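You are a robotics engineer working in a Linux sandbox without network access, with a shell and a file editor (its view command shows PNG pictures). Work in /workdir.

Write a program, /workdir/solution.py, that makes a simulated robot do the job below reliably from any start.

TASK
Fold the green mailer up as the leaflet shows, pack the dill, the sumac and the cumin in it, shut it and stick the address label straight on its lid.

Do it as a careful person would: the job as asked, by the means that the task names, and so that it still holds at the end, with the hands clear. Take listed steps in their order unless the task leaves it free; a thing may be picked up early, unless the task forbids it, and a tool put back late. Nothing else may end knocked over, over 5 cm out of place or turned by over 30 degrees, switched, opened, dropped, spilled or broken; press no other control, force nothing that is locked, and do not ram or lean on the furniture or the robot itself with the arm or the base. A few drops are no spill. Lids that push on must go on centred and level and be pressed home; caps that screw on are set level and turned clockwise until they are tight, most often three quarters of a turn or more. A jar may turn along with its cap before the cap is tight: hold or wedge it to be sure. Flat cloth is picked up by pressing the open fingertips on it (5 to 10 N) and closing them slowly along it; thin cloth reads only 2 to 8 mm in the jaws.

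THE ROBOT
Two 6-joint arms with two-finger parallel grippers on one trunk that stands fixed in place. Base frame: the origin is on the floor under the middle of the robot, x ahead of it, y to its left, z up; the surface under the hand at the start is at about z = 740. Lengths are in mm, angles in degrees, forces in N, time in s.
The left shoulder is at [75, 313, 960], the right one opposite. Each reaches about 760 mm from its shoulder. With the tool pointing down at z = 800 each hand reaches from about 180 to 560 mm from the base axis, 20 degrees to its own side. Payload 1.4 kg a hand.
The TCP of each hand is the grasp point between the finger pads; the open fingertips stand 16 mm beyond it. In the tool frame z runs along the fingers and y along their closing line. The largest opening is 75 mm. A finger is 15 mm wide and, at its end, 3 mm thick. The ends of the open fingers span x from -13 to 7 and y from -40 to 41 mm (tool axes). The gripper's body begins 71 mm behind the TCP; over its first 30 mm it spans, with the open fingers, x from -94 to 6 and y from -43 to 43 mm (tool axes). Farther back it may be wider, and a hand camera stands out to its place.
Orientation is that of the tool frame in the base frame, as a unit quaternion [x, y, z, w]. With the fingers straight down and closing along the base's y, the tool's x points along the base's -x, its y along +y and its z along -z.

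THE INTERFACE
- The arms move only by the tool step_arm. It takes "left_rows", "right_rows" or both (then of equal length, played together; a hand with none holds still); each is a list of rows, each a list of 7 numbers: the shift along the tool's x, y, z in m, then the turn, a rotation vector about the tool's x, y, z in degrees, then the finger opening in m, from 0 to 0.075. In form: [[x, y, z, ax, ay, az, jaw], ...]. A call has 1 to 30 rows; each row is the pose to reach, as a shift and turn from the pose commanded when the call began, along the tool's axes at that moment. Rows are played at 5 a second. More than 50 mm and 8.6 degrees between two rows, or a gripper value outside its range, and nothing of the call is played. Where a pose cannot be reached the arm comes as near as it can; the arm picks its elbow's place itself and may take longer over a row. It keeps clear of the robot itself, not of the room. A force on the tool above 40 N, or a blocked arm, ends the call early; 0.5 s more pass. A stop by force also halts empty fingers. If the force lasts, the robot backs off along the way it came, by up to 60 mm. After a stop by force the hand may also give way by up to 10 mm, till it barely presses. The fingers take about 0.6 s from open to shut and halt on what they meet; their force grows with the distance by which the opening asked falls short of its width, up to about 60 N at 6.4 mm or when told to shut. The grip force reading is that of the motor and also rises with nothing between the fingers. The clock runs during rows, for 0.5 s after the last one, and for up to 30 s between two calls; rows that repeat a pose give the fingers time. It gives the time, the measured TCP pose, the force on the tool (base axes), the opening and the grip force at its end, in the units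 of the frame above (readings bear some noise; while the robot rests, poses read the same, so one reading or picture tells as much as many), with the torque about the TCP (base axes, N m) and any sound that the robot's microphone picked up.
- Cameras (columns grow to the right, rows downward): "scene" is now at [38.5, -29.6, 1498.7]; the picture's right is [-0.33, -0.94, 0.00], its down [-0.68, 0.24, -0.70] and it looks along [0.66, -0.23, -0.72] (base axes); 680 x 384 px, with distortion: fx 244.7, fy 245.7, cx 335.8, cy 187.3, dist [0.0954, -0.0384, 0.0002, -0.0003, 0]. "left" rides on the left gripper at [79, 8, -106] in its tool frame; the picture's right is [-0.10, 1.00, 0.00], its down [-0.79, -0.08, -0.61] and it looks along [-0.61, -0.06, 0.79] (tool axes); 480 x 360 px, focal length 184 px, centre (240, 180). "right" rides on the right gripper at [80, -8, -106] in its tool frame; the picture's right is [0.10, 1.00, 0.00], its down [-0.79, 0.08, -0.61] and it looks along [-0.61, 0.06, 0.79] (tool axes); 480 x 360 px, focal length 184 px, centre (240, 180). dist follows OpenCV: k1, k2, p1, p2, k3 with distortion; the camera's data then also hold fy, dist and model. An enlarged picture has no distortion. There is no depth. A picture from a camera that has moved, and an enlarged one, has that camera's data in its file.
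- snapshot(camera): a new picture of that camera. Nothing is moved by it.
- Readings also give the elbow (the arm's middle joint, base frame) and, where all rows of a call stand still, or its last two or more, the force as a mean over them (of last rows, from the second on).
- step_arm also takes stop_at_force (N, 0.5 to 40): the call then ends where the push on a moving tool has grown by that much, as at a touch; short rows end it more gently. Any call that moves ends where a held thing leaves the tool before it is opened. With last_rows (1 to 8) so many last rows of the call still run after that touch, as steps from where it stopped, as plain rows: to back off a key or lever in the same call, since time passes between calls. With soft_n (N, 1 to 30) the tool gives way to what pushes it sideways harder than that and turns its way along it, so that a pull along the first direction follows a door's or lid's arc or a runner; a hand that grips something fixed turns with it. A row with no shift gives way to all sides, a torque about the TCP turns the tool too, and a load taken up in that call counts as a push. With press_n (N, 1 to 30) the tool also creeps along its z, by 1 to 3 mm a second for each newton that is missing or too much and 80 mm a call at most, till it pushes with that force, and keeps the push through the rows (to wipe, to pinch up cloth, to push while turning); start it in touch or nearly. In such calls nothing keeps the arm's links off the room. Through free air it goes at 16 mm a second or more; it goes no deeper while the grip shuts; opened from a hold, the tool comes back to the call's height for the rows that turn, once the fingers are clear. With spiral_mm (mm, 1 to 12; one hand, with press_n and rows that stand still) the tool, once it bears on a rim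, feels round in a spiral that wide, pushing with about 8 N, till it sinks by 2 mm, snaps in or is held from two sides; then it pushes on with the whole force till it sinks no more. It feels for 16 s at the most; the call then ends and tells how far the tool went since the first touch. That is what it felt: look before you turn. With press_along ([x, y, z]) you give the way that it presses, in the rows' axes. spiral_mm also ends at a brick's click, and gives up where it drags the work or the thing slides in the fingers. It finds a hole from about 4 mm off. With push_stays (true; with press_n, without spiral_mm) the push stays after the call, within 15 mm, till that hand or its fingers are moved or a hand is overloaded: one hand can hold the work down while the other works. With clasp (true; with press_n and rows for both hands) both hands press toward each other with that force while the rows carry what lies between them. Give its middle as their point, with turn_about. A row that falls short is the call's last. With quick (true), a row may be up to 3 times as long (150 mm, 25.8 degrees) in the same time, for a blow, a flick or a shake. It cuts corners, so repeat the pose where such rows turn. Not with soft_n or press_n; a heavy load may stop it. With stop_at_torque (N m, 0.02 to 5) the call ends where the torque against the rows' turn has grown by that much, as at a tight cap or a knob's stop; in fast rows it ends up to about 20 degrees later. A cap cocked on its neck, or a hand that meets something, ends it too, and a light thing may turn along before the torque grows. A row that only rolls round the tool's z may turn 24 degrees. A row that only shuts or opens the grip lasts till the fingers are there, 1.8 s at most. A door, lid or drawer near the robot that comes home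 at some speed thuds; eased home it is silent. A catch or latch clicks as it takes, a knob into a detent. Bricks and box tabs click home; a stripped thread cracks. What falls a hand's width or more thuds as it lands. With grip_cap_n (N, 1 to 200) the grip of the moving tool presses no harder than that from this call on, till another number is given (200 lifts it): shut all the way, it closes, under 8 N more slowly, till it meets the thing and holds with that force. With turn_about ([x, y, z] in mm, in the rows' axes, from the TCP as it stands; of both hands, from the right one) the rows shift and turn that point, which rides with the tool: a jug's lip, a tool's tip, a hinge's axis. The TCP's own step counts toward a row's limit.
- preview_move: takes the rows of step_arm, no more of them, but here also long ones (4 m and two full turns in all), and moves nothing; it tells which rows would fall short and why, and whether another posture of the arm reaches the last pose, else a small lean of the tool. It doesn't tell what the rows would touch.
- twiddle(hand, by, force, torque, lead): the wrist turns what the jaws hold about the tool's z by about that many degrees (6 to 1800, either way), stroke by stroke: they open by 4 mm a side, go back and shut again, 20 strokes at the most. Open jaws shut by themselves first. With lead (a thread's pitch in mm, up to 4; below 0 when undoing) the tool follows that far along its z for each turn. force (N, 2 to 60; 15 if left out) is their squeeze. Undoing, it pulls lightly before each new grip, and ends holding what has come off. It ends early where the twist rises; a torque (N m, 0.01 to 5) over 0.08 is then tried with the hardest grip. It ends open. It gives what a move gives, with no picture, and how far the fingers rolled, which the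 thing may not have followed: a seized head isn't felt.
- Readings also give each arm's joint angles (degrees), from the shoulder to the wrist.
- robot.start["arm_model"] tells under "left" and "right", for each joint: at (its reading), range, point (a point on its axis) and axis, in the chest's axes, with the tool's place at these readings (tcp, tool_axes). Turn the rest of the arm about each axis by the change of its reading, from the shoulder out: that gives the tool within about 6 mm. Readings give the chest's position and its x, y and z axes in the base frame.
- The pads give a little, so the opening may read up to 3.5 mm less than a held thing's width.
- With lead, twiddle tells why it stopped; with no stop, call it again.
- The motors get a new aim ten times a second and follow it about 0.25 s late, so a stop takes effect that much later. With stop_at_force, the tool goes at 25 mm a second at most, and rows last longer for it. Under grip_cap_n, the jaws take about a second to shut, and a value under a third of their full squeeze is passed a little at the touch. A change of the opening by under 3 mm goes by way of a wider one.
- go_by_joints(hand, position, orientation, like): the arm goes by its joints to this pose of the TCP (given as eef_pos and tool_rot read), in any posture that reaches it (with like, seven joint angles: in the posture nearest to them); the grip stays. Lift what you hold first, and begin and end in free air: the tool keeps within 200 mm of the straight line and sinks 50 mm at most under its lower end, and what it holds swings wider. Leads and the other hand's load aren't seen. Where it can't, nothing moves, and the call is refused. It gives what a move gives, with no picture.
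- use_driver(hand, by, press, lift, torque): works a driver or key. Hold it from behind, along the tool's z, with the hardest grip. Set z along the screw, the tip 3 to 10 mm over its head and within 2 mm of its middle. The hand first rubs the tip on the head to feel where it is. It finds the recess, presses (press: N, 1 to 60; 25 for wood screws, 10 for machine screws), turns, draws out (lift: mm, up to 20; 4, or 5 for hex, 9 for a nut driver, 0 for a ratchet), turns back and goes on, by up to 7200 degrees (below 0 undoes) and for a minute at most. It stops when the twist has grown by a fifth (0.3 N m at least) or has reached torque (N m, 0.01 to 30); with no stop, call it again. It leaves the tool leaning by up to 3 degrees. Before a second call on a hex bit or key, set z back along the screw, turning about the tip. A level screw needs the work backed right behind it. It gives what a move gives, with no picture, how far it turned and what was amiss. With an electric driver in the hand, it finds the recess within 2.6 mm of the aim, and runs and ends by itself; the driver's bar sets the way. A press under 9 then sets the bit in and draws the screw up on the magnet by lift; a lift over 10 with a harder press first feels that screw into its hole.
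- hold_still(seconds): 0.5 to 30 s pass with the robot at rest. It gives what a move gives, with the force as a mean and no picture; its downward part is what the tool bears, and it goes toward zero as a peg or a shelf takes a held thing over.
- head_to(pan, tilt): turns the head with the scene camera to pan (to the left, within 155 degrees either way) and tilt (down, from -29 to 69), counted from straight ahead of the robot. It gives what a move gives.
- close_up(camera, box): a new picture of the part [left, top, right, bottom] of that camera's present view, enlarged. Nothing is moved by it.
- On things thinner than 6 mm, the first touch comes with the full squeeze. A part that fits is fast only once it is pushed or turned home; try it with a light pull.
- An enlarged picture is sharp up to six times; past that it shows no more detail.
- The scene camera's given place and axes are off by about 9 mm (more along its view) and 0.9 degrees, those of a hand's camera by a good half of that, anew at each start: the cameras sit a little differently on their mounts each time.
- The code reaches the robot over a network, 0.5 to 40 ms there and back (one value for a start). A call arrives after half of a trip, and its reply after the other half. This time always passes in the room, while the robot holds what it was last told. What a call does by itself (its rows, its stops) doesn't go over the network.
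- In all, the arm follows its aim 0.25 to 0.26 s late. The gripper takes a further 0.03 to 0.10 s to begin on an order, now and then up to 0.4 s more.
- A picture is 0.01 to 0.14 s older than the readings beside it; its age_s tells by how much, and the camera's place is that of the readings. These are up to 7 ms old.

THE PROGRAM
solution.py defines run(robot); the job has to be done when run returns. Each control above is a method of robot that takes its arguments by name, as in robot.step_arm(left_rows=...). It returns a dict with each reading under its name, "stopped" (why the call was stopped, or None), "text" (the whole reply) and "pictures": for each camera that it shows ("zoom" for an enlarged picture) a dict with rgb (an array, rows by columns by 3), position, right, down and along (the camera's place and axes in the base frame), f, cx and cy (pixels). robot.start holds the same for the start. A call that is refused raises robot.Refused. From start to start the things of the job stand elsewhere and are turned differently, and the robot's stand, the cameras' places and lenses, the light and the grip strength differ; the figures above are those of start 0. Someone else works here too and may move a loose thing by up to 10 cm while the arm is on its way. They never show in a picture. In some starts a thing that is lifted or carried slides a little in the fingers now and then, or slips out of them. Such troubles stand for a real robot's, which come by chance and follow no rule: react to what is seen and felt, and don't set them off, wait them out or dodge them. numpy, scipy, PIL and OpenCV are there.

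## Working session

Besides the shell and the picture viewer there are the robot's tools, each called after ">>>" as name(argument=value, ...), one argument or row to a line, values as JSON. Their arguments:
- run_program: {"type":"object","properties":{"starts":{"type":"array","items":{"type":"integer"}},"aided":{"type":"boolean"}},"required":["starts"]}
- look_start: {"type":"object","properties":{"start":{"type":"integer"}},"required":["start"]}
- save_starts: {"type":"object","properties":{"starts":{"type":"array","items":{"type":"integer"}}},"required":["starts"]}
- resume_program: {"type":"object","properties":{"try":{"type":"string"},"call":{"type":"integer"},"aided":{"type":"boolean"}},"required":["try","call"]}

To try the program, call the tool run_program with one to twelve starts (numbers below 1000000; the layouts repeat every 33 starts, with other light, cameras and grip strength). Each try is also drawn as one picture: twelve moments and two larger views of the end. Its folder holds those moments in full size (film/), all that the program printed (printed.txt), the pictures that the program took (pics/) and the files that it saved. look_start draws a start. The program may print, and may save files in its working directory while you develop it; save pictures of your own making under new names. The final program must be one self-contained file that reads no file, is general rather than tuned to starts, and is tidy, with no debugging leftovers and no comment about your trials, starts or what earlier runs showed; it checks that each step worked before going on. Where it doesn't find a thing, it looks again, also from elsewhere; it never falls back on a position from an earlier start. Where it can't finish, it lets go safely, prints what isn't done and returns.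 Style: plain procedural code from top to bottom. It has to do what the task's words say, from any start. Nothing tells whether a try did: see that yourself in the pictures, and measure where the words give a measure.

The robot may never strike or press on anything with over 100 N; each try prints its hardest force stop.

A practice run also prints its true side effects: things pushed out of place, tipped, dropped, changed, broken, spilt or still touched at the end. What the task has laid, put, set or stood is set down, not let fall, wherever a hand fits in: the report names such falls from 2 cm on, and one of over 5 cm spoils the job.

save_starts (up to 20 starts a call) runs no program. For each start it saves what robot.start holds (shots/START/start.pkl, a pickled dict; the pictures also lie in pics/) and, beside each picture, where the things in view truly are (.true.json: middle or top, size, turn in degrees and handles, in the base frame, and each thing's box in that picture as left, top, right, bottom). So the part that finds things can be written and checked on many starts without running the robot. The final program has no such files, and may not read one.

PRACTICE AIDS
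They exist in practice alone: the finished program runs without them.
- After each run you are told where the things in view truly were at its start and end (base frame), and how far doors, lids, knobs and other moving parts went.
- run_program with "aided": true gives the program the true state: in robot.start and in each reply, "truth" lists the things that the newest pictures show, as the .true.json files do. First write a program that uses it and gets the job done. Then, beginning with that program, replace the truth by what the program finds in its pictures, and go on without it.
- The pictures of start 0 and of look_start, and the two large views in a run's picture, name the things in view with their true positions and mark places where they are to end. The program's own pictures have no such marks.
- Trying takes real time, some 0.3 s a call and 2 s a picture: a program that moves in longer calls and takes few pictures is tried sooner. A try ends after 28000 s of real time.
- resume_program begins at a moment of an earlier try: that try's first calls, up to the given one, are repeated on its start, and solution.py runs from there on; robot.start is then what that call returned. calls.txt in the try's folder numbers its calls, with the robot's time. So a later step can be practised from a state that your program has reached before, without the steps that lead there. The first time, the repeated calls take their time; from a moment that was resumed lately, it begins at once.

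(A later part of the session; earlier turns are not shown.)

```bash
cd /workdir && cp -r src /tmp/src065 && wc -l src/* && cat src/p8_run.py && cat dev/build.py
```

```text
   197 src/aids.py
   338 src/p1_arm.py
   313 src/p2_see.py
   288 src/p3_box.py
   116 src/p3_things.py
    98 src/p4_ready.py
   528 src/p5_fold.py
   359 src/p6_pack.py
   167 src/p7_label.py
    71 src/p8_run.py
  2475 total


# ---------------------------------------------------------------- the job

# Each step, how often it may be tried, the creases that it bends, and what it is called.
STEPS = [(survey, 2, (), "finding the things"),
         (calibrate_arms, 3, (), "calibrating the arms"),
         (raise_lid, 4, (), "raising the back wall"),
         (move_back, 3, (), "moving the mailer off the table's edge"),
         (raise_front, 3, (), "raising the front wall"),
         (crease_front, 3, (), "creasing the front wall"),
         (crease_back, 3, (), "creasing the back wall"),
         (left_ears, 3, ("left front ear", "left back ear"), "folding the left ears in"),
         (right_ears, 3, ("right front ear", "right back ear"), "folding the right ears in"),
         (left_side, 3, ("left outer", "left top", "left inner"), "rolling the left side in"),
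         (right_side, 3, ("right outer", "right top", "right inner"), "rolling the right side in"),
         (pack, 8, (), "packing the tins"),
         (fold_tuck, 4, ("tuck",), "bending the tuck flap"),
         (right_wing, 3, ("right wing",), "bending the right wing"),
         (left_wing, 3, ("left wing",), "bending the left wing"),
         (lower_lid, 3, ("tuck",), "lowering the lid"),
         (shut, 4, ("tuck",), "shutting the lid"),
         (put_label_on, 4, (), "putting the label on"),
         (press_label, 2, (), "pressing the label down")]


def clear_hands(keep_label):
    """Lets go, draws each hand back along its fingers and parks it."""
    S["carrying"] = False
    for hand in HANDS:
        S["q"][hand] = joints(hand)
        jaw = 0 if keep_label and hand == RIGHT else min(opening(hand) + 22, 75)
        if not is_parked(hand):
            tip, R = where(hand)
            home = unit((parked(hand)[0] - tip) * [1, 1, 0])
            ways = (tip, tip, tip - 45 * R[:, 2] + 25 * UP, tip - 55 * R[:, 2] + 70 * home + 85 * UP)
            move(step=20, slack=150, grip_cap_n=200, **{hand: [(P, R, jaw, np.zeros(3)) for P in ways[:2 if tip[2] > TABLE + 200 else 4]]})
            swing(hand, parked(hand, jaw))
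        settle(hand)


def attempt(step, tries, creases):
    """Does a step. Where that fails, it clears the hands, looks how the mailer stands and tries again."""
    before = {name: S["fold"][name] for name in ("base", "front", "back", "lid", *creases)}
    for k in range(tries):
        try:
            if k:
                clear_hands(S["label"] == "hand")
            if k and step is not survey:
                locate(before)
            step()
            return True
        except (Trouble, S["robot"].Refused, ValueError, cv2.error) as trouble:
            note_trouble(step, trouble)
            print(f"Trouble in {step.__name__}: {trouble}.")
    return False


def run(robot):
    wake_up(robot)
    for k, (step, tries, creases, _) in enumerate(STEPS):
        if not attempt(step, tries, creases):
            for _ in range(2):
                try:
                    clear_hands(False)
                except (Trouble, robot.Refused) as trouble:
                    print(f"Trouble in letting go: {trouble}.")
            print("Not done: " + ", ".join(words for *_, words in STEPS[k:]) + ".")
            return
        mark(step.__name__)
    print("The mailer is folded, packed, shut and labelled.")
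"""build.py stage1,stage2,... [run folder prefix:mark]  -> solution.py (dev build)"""
import sys,glob,pickle,py_compile,os
os.chdir('/workdir')
src=''.join(open(f).read() for f in sorted(glob.glob('src/p[0-8]*.py')))+open('src/aids.py').read()
if os.path.exists('src/x.py'): src+='\n\n'+open('src/x.py').read()
res=None
if len(sys.argv)>2:
    d,m=sys.argv[2].split(':'); d=sorted(glob.glob('runs/%s*'%d))[-1]; res=pickle.load(open('%s/mark_%s.pkl'%(d,m),'rb'))
    print('resume try',d.split('/')[1],'call',res[0])
st=sys.argv[1]
if '..' in st or st=='all':
    ns={}; exec(src,ns); names=[f[0].__name__ for f in ns['STEPS']]
    out=[]
    for s in st.split(','):
        if s=='all': out+=names
        elif '..' in s:
            a,b=s.split('..'); out+=names[names.index(a) if a else 0:names.index(b)+1 if b else None]
        else: out.append(s)
    st=','.join(out)
src+='\n\n_run = run\n\n\ndef run(robot):\n    dev_run(robot, %r, %r)\n'%(st.split(','),res)
open('solution.py','w').write(src); py_compile.compile('solution.py'); os.system('date')
```

```bash
cd /workdir && cat src/p5_fold.py
```

```text
# ---------------------------------------------------------------- folding

LID = 55.5  # the height of the shut mailer
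STOP = 136  # the creases of the walls go no farther


def fingertip(P, Q, push=(0, 0, 0), place=None, jaw=0):
    """An aim that puts the lowest corner of the fingertips, were they shut, at the height of P."""
    corners = np.array([(x, y, 0) for x in (-7, 5) for y in (-3, 3)]) @ Q.T
    return pose(np.asarray(P, float) - corners[:, 2].min() * UP, Q, jaw, push, place)


def drag(goal):
    """Slides the mailer over the table with both hands' fingertips pressed on its side flaps."""
    held, none, down = S["box"], np.zeros(3), -10 * UP
    behind = np.clip(max(edge_at(held[1]) - held[0], edge_at(goal[1]) - goal[0]) + 38, 0, 30)

    def aim(hand, place, gap=0, push=none):
        P = to_world([SIDE[hand] * 122, behind, 0], place)
        Q = own_axes(hand, 0, 12, -np.clip((P[0] - 390) / 8, 0, 22))
        return fingertip([0, 0, CARD + gap], Q, SQUARE.T @ push, [P[0], P[1], -90])

    approach(**{hand: [aim(hand, held, gap) for gap in (107, 12)] for hand in HANDS})
    move(step=6, **{hand: [aim(hand, held), aim(hand, held, 0, down)] for hand in HANDS})
    for _ in range(4):
        error, path = goal - S["box"], {}
        if (np.abs(error) < [3, 10, 2]).all():
            break
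        for hand in HANDS:
            way = aim(hand, held + error)[0] - aim(hand, held)[0]
            pull = 2.5 * way / max(np.linalg.norm(way), 12)
            path[hand] = [aim(hand, held + error * t, 0, down + pull) for t in (0, 0.33, 0.67, 1, 1)]
        move(step=10, **path)
        held, S["box"] = held + error, goal
        locate()
        log("dragged", S["box"] - goal)
    feet = {hand: np.r_[where(hand)[0][:2], S["aim"][hand][0][2]] for hand in HANDS}
    move(step=25, **{hand: [(feet[hand] + z * UP, S["aim"][hand][1], 0, push) for z, push in ((0, down), (4, none), (60, none))]
                     for hand in HANDS})
    locate()
    rq("off", *HANDS)
    if (np.abs(goal - S["box"]) > [12, 25, 6]).any():
        raise Trouble("the mailer did not slide to its place")


def edge_at(y):
    return S["edge"][0] + S["edge"][1] * y


def lane(x, left, right):
    """The y for the mailer's middle at x that leaves it so much room to the board and, if it can, to the feeder."""
    board = to_world(rectangle(260, 120, 30)[0], S["board"])
    feeder = to_world(rectangle(120, 122, 30)[0] + [0, 47, 0], S["feeder"])
    most = (board[:, 1] - np.interp(np.abs(board[:, 0] - x - 10), [60, 75, 230, 240], [left, 140, 140, 0])).min()
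    widths = [right, np.clip(right - 55, 150, 240), 150, 140]
    least = (feeder[:, 1] + np.interp(np.abs(feeder[:, 0] - x - 15), [85, 170, 205, 260], widths)).max()
    return min(max(most, min(most + 30, least - 30)), max(least, 15), 145)


def berth(x, left, right):
    """A square place for the mailer, at x or as much farther as the table's edge asks."""
    x = max(x, edge_at(S["box"][1]) + 63)
    return np.array([x, lane(x, left, right), -90])


def square_blank():
    """Lays the blank square to the robot, with its front wall over the table's edge."""
    x = max(min(edge_at(0) + 68, 345), edge_at(0) + 30)
    y = lane(x, 215, 222)
    goal = np.array([x + edge_at(y) - edge_at(0), y, -90 - np.degrees(S["edge"][1])])
    log("edge", S["edge"], "goal", goal)
    drag(goal)


def lever_aim(angle, loaded, x=-52):
    """The left hand's slanted finger under the tuck flap, with the back wall at that angle."""
    fold = {"back": angle, "lid": loaded * np.interp(angle, [0, 25, 100], [0, 11, 6])}
    P = on(fold, "tuck", [x, 200, -5 - 18 * max(0, cos(angle + 14))])
    for lean in range(0, 31, 3):
        aim = pose(P, grip_axes(-90, -55, -lean), 0, 1.5 * loaded * panel(fold, "tuck")[1][:, 2])
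        q = reach(LEFT, aim)
        if q is not None and q[2] > 42 and q[3] < 83:
            break
    return aim


def lever_lid(start, peak, seconds=4):
    """Bends the back wall to peak by the tuck flap, lets it spring back and draws the finger out."""
    move(step=18, left=[lever_aim(angle, 1) for angle in np.linspace(start, peak, 9)])
    wait(seconds)
    rq("peak", *HANDS); peek()
    low = 0.66 * (peak - 18) - 10
    move(step=25, left=[lever_aim(angle, 0) for angle in np.linspace(peak, low, 6)] + [lever_aim(low, 0, -150)])


def flap_pin(z, push=0):
    """Both right fingertips over the right side flap, well behind the table's edge."""
    y = np.clip(edge_at(S["box"][1]) - S["box"][0] + 52, -5, 28)
    return pose([176, y, CARD + z], grip_axes(-90, 0, np.interp(S["box"][0], [270, 290], [3, 0])), 20, -push * UP)


def pin_base(hand, spot, Q, push):
    """Comes down on a spot of the base, lays the mailer flat if it is tipped back, and holds it so."""
    tilt = S["fold"]["base"]
    path = [fingertip(on({"base": angle}, "base", spot) + gap * UP, Q) for angle, gap in ((tilt, 55), (tilt, 18), (tilt / 2, 0), (0, 0))]
    move(**{hand: path[:2]})
    move(step=5, **{hand: path[2:] + [fingertip(spot, Q, -push * UP)]})
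    S["fold"]["base"] = 0


def tip_up():
    """Lays the blank at the table's edge, tips it over that edge and gets a finger under the tuck flap."""
    square_blank()
    edge = edge_at(S["box"][1]) - S["box"][0]
    spot, press = np.array([25, max(edge - 22, -91), CARD]), grip_axes(0, 5, 18 if S["box"][0] < 330 else 0)
    beside = lever_aim(16, 0, -150)
    approach(right=[fingertip(spot + z * UP, press) for z in (60, 10)], left=[raised(beside, 70), beside])
    trim(RIGHT)
    move(step=2.5, right=[fingertip(spot, press), fingertip(spot + [0, 1, -0.38 * (edge - spot[1])], press)])
    rq("tipped", RIGHT)
    move(step=25, left=[lever_aim(16, 0)])
    move(step=5, right=[fingertip(spot + 14 * UP, press)])


def raise_lid():
    """Lifts the back wall by the tuck flap, while the right hand holds the base down."""
    back, flat = S["fold"]["back"], S["fold"]["back"] < 24
    if flat:
        tip_up()
    spot = np.array([80, max(edge_at(S["box"][1]) - S["box"][0] + 40, -22), CARD])
    pin = grip_axes(0, np.interp(spot[1], [-22, 15], [41, 34]), -np.interp(S["box"][0], [275, 340], [3, 12]) - 0.35 * (spot[1] + 22))
    if not flat:
        travel(right=[fingertip(spot + 110 * UP, pin)])
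    pin_base(RIGHT, spot, pin, 21)
    locate({"back": 10} if flat else {})
    if not flat:
        beside = lever_aim(back - 10, 0, -150)
        travel(left=[raised(beside, 60), beside])
        move(step=25, left=[lever_aim(back - 10, 0)])
    rq("pinned", *HANDS)
    lever_lid(max(20, back - 5), 96 if back < 35 else 104)
    move(step=20, right=[fingertip(spot + d, pin) for d in ([0, 0, 0], [20, -10, 60], [110, -20, 110])])
    locate({"back": 51, "base": 0})
    rq("raised", *HANDS)
    need("back", 44)


def move_back():
    drag(berth(min(372, edge_at(0) + 140), 215, 222))


def set_straight():
    """Slides the mailer back to its place if it has been pushed far off it."""
    place = berth(372, 215, 222)
    if (np.abs(place - S["box"]) > [35, 35, 12]).any():
        drag(place)


def need_card(hand):
    if not 1.2 < opening(hand) < 11:
        raise Trouble(f"the {hand} hand missed the card")


def wall_grip(x, tilt, angle, jaw, lean, push=(0, 0, 0), out=0):
    """A hand on the front wall, which stands at angle to the table while the base is tipped back by tilt."""
    crease = np.array([x, 46.5 - 93 * cos(tilt), CARD / 2 + 93 * sin(tilt)])
    Q = turn(90 - angle, 0, 0) @ grip_axes(0 if lean > 0 else 180, lean)
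    return pose(crease + 24 * np.array([0, -cos(angle), sin(angle)]) - out * Q[:, 2], Q, jaw, push)


def raise_front():
    """Presses the lid down, which lifts the front wall off the table, takes that wall and folds it up."""
    if S["fold"]["front"] > 35:
        return
    tilt, press = S["fold"]["back"], own_axes(LEFT, -20, 20, -15)
    lid = [fingertip(on({"back": angle}, "lid", [-25, 128, CARD + gap]), press)
           for angle, gap in ((tilt, 60), (tilt, 14), *((a, 1) for a in np.linspace(tilt, 0, 5)))]
    approach(left=lid[:2], right=[pose([120, -70, 190], grip_axes(0, 10, -20), 70)])
    move(step=10, left=lid[2:] + [fingertip([-25, 128, CARD], press, -5 * UP)])
    rq("pressed", LEFT); peek()
    start = max(tilt, 56)
    grip = wall_grip(40, tilt, tilt, 70, 5)[0], wall_grip(40, tilt, start, 70, 5)[1], 70, np.zeros(3)
    travel(right=[(grip[0] - 55 * grip[1][:, 2], *grip[1:])])
    move(step=15, right=[grip])
    move(right=[changed(RIGHT, jaw=jaw) for jaw in (50, 30, 15, 0, 0)])
    rq("gripped", *HANDS); peek()
    need_card(RIGHT)
    move(step=25, left=[fingertip([-25, 128, CARD], press), fingertip([-60, 120, 60], press), fingertip([-190, 60, 110], press)])
    move(step=10, right=[wall_grip(40, tilt * (1 - t), start + (80 - start) * t, 0, 5, -5 * t * UP) for t in np.linspace(0.1, 1, 6)])
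    rq("down", RIGHT)
    S["fold"].update(base=0, front=80)
    slide(RIGHT, berth(372, 215, 222), 5)
    move(right=[wall_grip(40, 0, angle, 0, 5, -9 * UP) for angle in (85, 95, 105, 110)])
    wait(3)
    rq("over", RIGHT); peek()
    move(right=[wall_grip(40, 0, angle, 0, 5, -4 * UP) for angle in (100, 85, 75)])
    move(right=[wall_grip(40, 0, 75, jaw, 5) for jaw in (30, 60)] + [wall_grip(40, 0, 75, 60, 5, out=45)])
    locate({"front": 60, "base": 0})
    rq("let", RIGHT)
    need("front", 35)


def touching(P, normal, Q, push=0):
    """An aim that brings the shut fingertips against a panel at its point P and pushes along the normal."""
    corners = np.array([(x, y, 0) for x in (-7, 5) for y in (-3, 3)]) @ Q.T
    return pose(P - (corners @ normal).max() * normal, Q, 0, push * normal)


def crease_front():
    """The left hand pins the base while the right lays the front wall far over it."""
    set_straight()
    spot, pin, Q = np.array([-35, 16, CARD]), own_axes(LEFT, -90, 30, -8), own_axes(RIGHT, 0, 30, -8)

    def aim(angle, push, gap=0):
        fold = {"front": angle}
        return touching(on(fold, "front", [30, -87, -gap]), panel(fold, "front")[1][:, 2], Q, push)

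    travel(left=[fingertip(spot + 100 * UP, pin)], right=[raised(aim(70, 0, 22), 90)])
    pin_base(LEFT, spot, pin, 19)
    locate()
    start, peak = min(S["fold"]["front"] - 3, 57), STOP + 6
    travel(right=[raised(aim(start, 0, 22), 60), aim(start, 0, 22)])
    rq("pinned", *HANDS)
    move(step=10, right=[aim(a, np.interp(a, [start, 110], [0, 5.5])) for a in np.linspace(start, peak, 10)])
    wait(4)
    rq("creased", *HANDS); peek()
    move(step=15, right=[aim(a, 0) for a in np.linspace(peak, 80, 5)] + [aim(80, 0, 10)])
    move(step=25, left=[fingertip(spot + d, pin) for d in ([0, 0, 0], [0, 0, 65], [-150, -20, 110])],
         right=[changed(RIGHT, d) for d in ([0, 0, 0], [20, 0, 70], [120, 20, 90])])
    locate({"front": 78, "base": 0})
    rq("let", *HANDS)
    need("front", 70)


def crease_back():
    """The right hand holds the right flap down while the left lays the lid far over the base."""
    set_straight()
    start = S["fold"]["back"] - 10
    beside = lever_aim(start, 0, -150)
    approach(right=[flap_pin(107), flap_pin(14)], left=[raised(beside, 30), beside])
    move(step=6, right=[flap_pin(0), flap_pin(0, 21)])
    move(step=25, left=[lever_aim(start, 0)])
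    rq("held", *HANDS)
    lever_lid(start + 5, STOP + 5, 8)
    move(step=35, right=[flap_pin(0), flap_pin(60), pose([185, -50, 110], grip_axes(-90), 20)],
         left=[pose([-190, y, z], own_axes(LEFT, camera, lean, -12), 0) for y, z, camera, lean in ((95, 145, -90, 42), (35, 135, -80, 35), (-50, 110, -60, 20))])
    locate({"back": 79})
    rq("let", *HANDS)
    need("back", 71)


def front_grip(hand, angle, jaw, x=60, z=26, push=0):
    """A hand astride the front wall, which stands at angle."""
    return pose([SIDE[hand] * x, -46.5 - z * cos(angle), z], own_axes(hand, 0, 28, angle - 90), jaw, -push * UP)


def hold_front(hand, angle, x=60, z=26):
    """Takes the front wall and presses the mailer on the table with it."""
    approach(**{hand: [front_grip(hand, angle, 45, x + 25, 100), front_grip(hand, angle, 45, x + 12, 62)]})
    move(step=15, **{hand: [front_grip(hand, angle, 45, x, z)]})
    trim(hand)
    move(**{hand: [front_grip(hand, angle, jaw, x, z) for jaw in (25, 10, 0, 0)] + [front_grip(hand, angle, 0, x, z, 10)]})
    need_card(hand)
    locate()
    rq("hold", hand)


def let_go(hand):
    move(**{hand: [changed(hand, push=(0, 0, 0))] + [changed(hand, jaw=jaw, push=(0, 0, 0)) for jaw in (20, 40, 40)]})
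    move(step=25, **{hand: [changed(hand, [SIDE[hand] * x, 0, z]) for x, z in ((15, 50), (80, 80))]})


# How the pushing hand is held (camera, lean outward, lean to the lid) as an ear turns from -10 to 150 degrees.
EAR_TOOL = {"back": [(-90, 42, -1), (-92, 41, -24), (-95, 41, -31), (-92, 45, -37), (-35, 26, -36), (25, 30, -23)],
            "front": [(10, 22, -11), (10, 26, -12), (0, 28, -12), (0, 30, -8), (0, 32, 0), (0, 33, 0)]}


def ear_aim(hand, wall, angle, push=0, gap=0):
    name = f"{hand} {wall} ear"
    fold = {wall: S["fold"][wall], name: angle}
    tool = [np.interp(angle, np.linspace(-10, 150, 6), column) for column in np.transpose(EAR_TOOL[wall])]
    out, y = (118, 62) if wall == "back" else (np.interp(angle, [10, 50, 100, 140], [118, 126, 126, 120]), -60)
    P = on(fold, name, [SIDE[hand] * out, y, -gap])
    return touching(P, panel(fold, name)[1][:, 2], own_axes(hand, *tool), push)


def fold_ear(hand, wall):
    name = f"{hand} {wall} ear"
    start, peak = S["fold"][name], 158 if wall == "back" else 150
    if start > 75:
        return
    ways = (55, 22, 95), (7, 30, 40), (0, 20, 0)
    travel(**{hand: [shifted_aim(ear_aim(hand, wall, start, gap=gap), [SIDE[hand] * x, 0, z]) for x, gap, z in ways]})
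    trim(hand)
    rq("behind", hand)
    move(step=10, **{hand: [ear_aim(hand, wall, a, 1.5 if wall == "back" else 2.3) for a in np.linspace(start, 86, 6)]})
    rq("half", hand); peek()
    move(step=10, **{hand: [ear_aim(hand, wall, a, 1.5) for a in np.linspace(86, peak, 6)[1:]]})
    wait(3)
    rq("peak", *HANDS); peek()
    move(step=20, **{hand: [ear_aim(hand, wall, a) for a in np.linspace(peak, 70, 4)]})
    move(step=30, **{hand: [changed(hand, [SIDE[hand] * x, 0, z]) for x, z in ((30, 10), (70, 80))]})
    locate({name: 87})
    rq("let", hand)
    need(name, 75)


def carried(hand, place, lift=0, push=0):
    """The aim of the hand that holds the mailer, with the mailer at another place."""
    tip, R = S["aim"][hand][:2]
    return pose(to_box(tip) + lift * UP, frame(S["box"])[1].T @ R, 0, -push * UP, place)


def slide(hand, place, push, lift=0):
    """Takes the mailer to a place with the hand that holds it, if it isn't near it yet."""
    if (np.abs(place - S["box"]) > [20, 10, 4]).any():
        ways = (S["box"], 0, 0), (S["box"], lift, 0), (place, lift, 0), (place, 0, 0), (place, 0, push)
        move(step=12, **{hand: [carried(hand, *way) for way in ways]})
        S["box"] = place
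        locate()


def left_ears():
    hold_front(RIGHT, 80)
    slide(RIGHT, berth(375, 215, 222), 10)
    for wall in ("back", "front"):
        fold_ear(LEFT, wall)
    let_go(RIGHT)
    locate()


def right_ears():
    """Folds the right ears in. The left hand goes on holding the front wall."""
    hold_front(LEFT, 80)
    slide(LEFT, berth(380, 212, 295), 10, 25)
    for wall in ("back", "front"):
        fold_ear(RIGHT, wall)


def end_grip(hand, jaw, y, z, lean=33, push=0):
    """A hand astride the mailer's end."""
    return pose([SIDE[hand] * 89.5, y, z], own_axes(hand, -90, 0, -lean), jaw, -push * UP)


def hold_ears():
    """Takes both ears of the right end in one pinch and draws them down, which stands both walls upright."""
    hand = RIGHT
    move(left=[front_grip(LEFT, 89, 0, push=10)])
    travel(right=[end_grip(hand, 40, -25, 100), end_grip(hand, 40, 8, 55)])
    locate({"front": 88})
    move(step=15, right=[end_grip(hand, 40, 23, 28)])
    trim(hand)
    move(right=[end_grip(hand, jaw, 23, 28) for jaw in (20, 8, 0, 0, 0)], grip_cap_n=5)
    rq("one", hand)
    move(step=4, right=[end_grip(hand, 0, 19, 16)])
    wait(2)
    rq("drawn", hand)
    for _ in range(3):
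        move(step=6, right=[changed(hand, jaw=34, push=(0, 0, 0)), end_grip(hand, 34, 10, 18, 30), end_grip(hand, 34, 5, 13, 30)])
        trim(hand)
        rq("astride", hand)
        move(right=[end_grip(hand, jaw, 5, 13, 30) for jaw in (15, 5, 0, 0, 0)])
        rq("both", hand)
        push = np.clip(S["reply"]["right_grip_force"] - 3, 0, 16)
        with suppress(Trouble):
            move(step=3, stop_at_force=27, right=[end_grip(hand, 0, 3, 6, push=push / 2), end_grip(hand, 0, 3, 5, push=push)])
        rq("drawn", hand); see("back")
        locate({"back": 87})
        if S["fold"]["back"] > 83.5:
            break
    move(right=[end_grip(hand, jaw, 3, 6, push=4) for jaw in (0, 0)], grip_cap_n=200)
    need_card(hand)
    let_go(LEFT)
    locate({"back": 89})
    rq("held", hand); see("back", "front")
    need("back", 76)


def side_aim(hand, P, lean, jaw, push=(0, 0)):
    """The hand at a side wall with the tip of its upper finger at P, which is given as (outward, up)."""
    Q = own_axes(hand, -90, lean, -np.interp(lean, [25, 37, 50], [32, 26, 11]))
    across = Q[:, 1] * np.sign(Q[0, 1]) * SIDE[hand]
    y = np.interp(lean, [25, 45], [-5, -12])
    return pose([SIDE[hand] * P[0], y, P[1]] + across * jaw / 2, Q, jaw, [SIDE[hand] * push[0], 0, push[1]])


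def flap_aim(hand, angle, load):
    """The upper finger under the straight side flap, which stands at angle."""
    radius = np.interp(angle, [12, 40], [96, 76])
    P = np.array([93, 1.4]) + radius * np.array([cos(angle), sin(angle)]) + 4 * np.array([sin(angle), -cos(angle)])
    P[1] = max(P[1], 6)
    return side_aim(hand, P, 50, np.interp(angle, [20, 75], [0, 56]), load * np.array([-sin(angle), cos(angle)]))


def roll_aim(hand, roll, load):
    """The upper finger on the inner wall, rolled over by that angle, and the lower one beside the outer wall."""
    knots = [0, 30, 60, 90, 120, 150]
    out, lean, jaw = (np.interp(roll, knots, v) for v in ([189, 189, 189, 190, 195, 202], [50, 50, 46, 37, 21, 6], [56, 62, 67, 61, 52, 37]))
    fold = {"right outer": 90, "right top": min(roll, 90), "right inner": max(roll - 90, 0)}
    P = on(fold, "right inner", [out, 0, -np.interp(roll, [0, 40], [2, 0])])[::2]
    return side_aim(hand, P, lean, jaw, load * np.array([-max(cos(roll), 0), -sin(roll)]))


def side_angles(hand, outer, top, inner):
    return {f"{hand} outer": outer, f"{hand} top": top, f"{hand} inner": inner}


def raise_side(hand, place):
    """The other hand lifts the mailer and takes it to place, while this one gets under the side flap and raises it."""
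    holder, height = other(hand), 70
    tip, R = carried(holder, place)[:2]
    move(step=20, **{holder: [carried(holder, S["box"]), carried(holder, S["box"], 20), carried(holder, place, height + 3)]})
    S["box"] = place
    tilt = turn(*to_world([0, -3 * SIDE[holder], 0]) - to_world([0, 0, 0]))
    travel(**{hand: [raised(side_aim(hand, P, lean, 0), height) for P, lean in (((215, 60), 40), ((228, 15), 50), ((228, -14), 50))]})
    rq("lifted", *HANDS)
    move(step=15, **{hand: [raised(flap_aim(hand, 0, 0), height - 20)]})
    move(step=10, **{holder: [(tip + height * UP, tilt @ R, 0, np.zeros(3))], hand: [raised(flap_aim(hand, 12, 1.5), height)]})
    rq("under", *HANDS); peek((SIDE[hand] * 100, 0, 60), 130)
    steps = list(zip(np.linspace(20, 90, 8), height * np.array([1, 1, 0.8, 0.6, 0.4, 0.2, 0.05, 0])))
    move(step=12, **{hand: [raised(flap_aim(hand, a, 1.5), z) for a, z in steps],
                     holder: [(tip + z * UP, tilt @ R, 0, -4 * UP * (z == 0)) for a, z in steps]})
    need_card(holder)
    locate(side_angles(hand, 88, 5, 5))
    rq("up", *HANDS); see("back", "front")
    need(f"{hand} outer", 65)


def pinch_side(hand, jaw, clicks):
    """Pinches the side's walls together at their foot, where the tab can't wedge, and draws the tab down into its slot."""
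    move(step=4, **{hand: [side_aim(hand, (62, 11), 5, 36)]})
    trim(hand, 2)
    rq("low", hand); peek((SIDE[hand] * 80, 0, 40), 90)
    move(step=1.5, **{hand: [side_aim(hand, (84.5, 10), 0, jaw)] * 3})
    rq("pinched", hand); peek((SIDE[hand] * 80, 0, 40), 90)
    if opening(hand) < 14:
        felt = to_box(where(hand)[0])[0] - SIDE[hand] * 89.3
        S["box"] = np.r_[to_world([np.clip(felt, -6, 6), 0, 0])[:2], S["box"][2]]
    for z, push in ((6, 4), (5, 12)):
        if S["clicks"] == clicks and opening(hand) < 14:
            move(step=2, **{hand: [side_aim(hand, (84.5, z), 0, jaw, (0, -push))]})
            rq("press", hand); peek((SIDE[hand] * 80, 0, 40), 90)
    move(**{hand: [changed(hand, jaw=jaw, push=(0, 0, 0)) for jaw in (14, 20, 30)]})
    rq("open", hand); peek((SIDE[hand] * 80, 0, 40), 90)


def press_side(hand):
    """Presses on the side's top, which drives the tab home."""
    move(step=12, **{hand: [side_aim(hand, (74, z), 0, 30) for z in (14, 72)]})
    move(**{hand: [side_aim(hand, (88.5, 70), 0, 0)] * 3})
    trim(hand)
    move(step=3, **{hand: [side_aim(hand, (88.5, 59), 0, 0), side_aim(hand, (88.5, 58), 0, 0, (0, -15))]})
    wait(1)
    rq("top", hand); peek((SIDE[hand] * 80, 0, 40), 90)
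    move(step=10, **{hand: [side_aim(hand, (88.5, 59), 0, 0), side_aim(hand, (88.5, 72), 0, 0)]})


def roll_side(hand, place):
    """Raises a side flap, rolls it in over the ears and locks it."""
    holder, clicks, start = other(hand), S["clicks"], 60 if hand in S["rolled"] else 0
    level = carried(holder, place, 0, 4)
    if start:
        slide(holder, place, 4)
        level = S["aim"][holder]
    else:
        raise_side(hand, place)
    S["rolled"].add(hand)
    for jaw in (9.3, 8.6, 10):
        if start:
            travel(**{hand: [side_aim(hand, P, lean, 67) for P, lean in (((110, 125), 25), ((135, 100), 46))]})
        move(step=6, **{hand: [roll_aim(hand, start, 1.5)] + [roll_aim(hand, r, np.interp(r, [100, 150], [3.2, 0])) for r in range(start, 151, 10)]})
        move(**{holder: [level]})
        S["fold"].update(side_angles(hand, 89.5, 81, 98))
        rq("rolled", *HANDS); peek((SIDE[hand] * 80, 0, 40), 90)
        pinch_side(hand, jaw, clicks)
        if S["clicks"] == clicks:
            press_side(hand)
        if S["clicks"] > clicks:
            break
        start = 60
    leave_end(hand)
    if S["clicks"] == clicks:
        S["fold"].update(side_angles(hand, 52, 56, 58))
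        locate(side_angles(hand, 89.5, 81, 98))
        need(f"{hand} inner", 80)
        print(f"The {hand} side stays rolled in, but no click was heard.")
    S["fold"].update(side_angles(hand, 89.5, 81, 98), **{f"{hand} {wall} ear": 89.4 for wall in ("front", "back")})
    S["locked"].add(hand)


def left_side():
    if LEFT in S["locked"]:
        return
    if is_parked(LEFT):
        right_ears()
    hold_ears()
    roll_side(LEFT, S["box"])


def leave_end(hand):
    """Opens the fingers and lifts them off the mailer's end."""
    move(**{hand: [changed(hand, jaw=max(jaw, opening(hand)), push=(0, 0, 0)) for jaw in (10, 20, 30, 30)]})
    move(step=25, **{hand: [end_grip(hand, 30, -25, 70), pose([SIDE[hand] * 130, -25, 100], own_axes(hand, -90, 0, -33), 30)]})


def right_side():
    """The left hand takes over the mailer by its finished end, and the right hand rolls the other side in."""
    if RIGHT in S["locked"]:
        return
    locate()
    travel(left=[end_grip(LEFT, 30, -28, 85), end_grip(LEFT, 30, -26, 68)])
    trim(LEFT)
    move(step=8, left=[end_grip(LEFT, 30, -4, 14)])
    trim(LEFT)
    move(left=[end_grip(LEFT, jaw, -4, 14) for jaw in (20, 10, 0, 0)])
    if not is_parked(RIGHT):
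        leave_end(RIGHT)
    locate()
    rq("changed", *HANDS); see("back", "front")
    roll_side(RIGHT, berth(395, 140, 318))
    travel(right=[parked(RIGHT)])
    slide(LEFT, berth(400, 140, 150), 0)
    leave_end(LEFT)
    travel(left=[parked(LEFT)])
    locate()
    see("back", "front", "left inner", "right inner"); log(true_angles())
```

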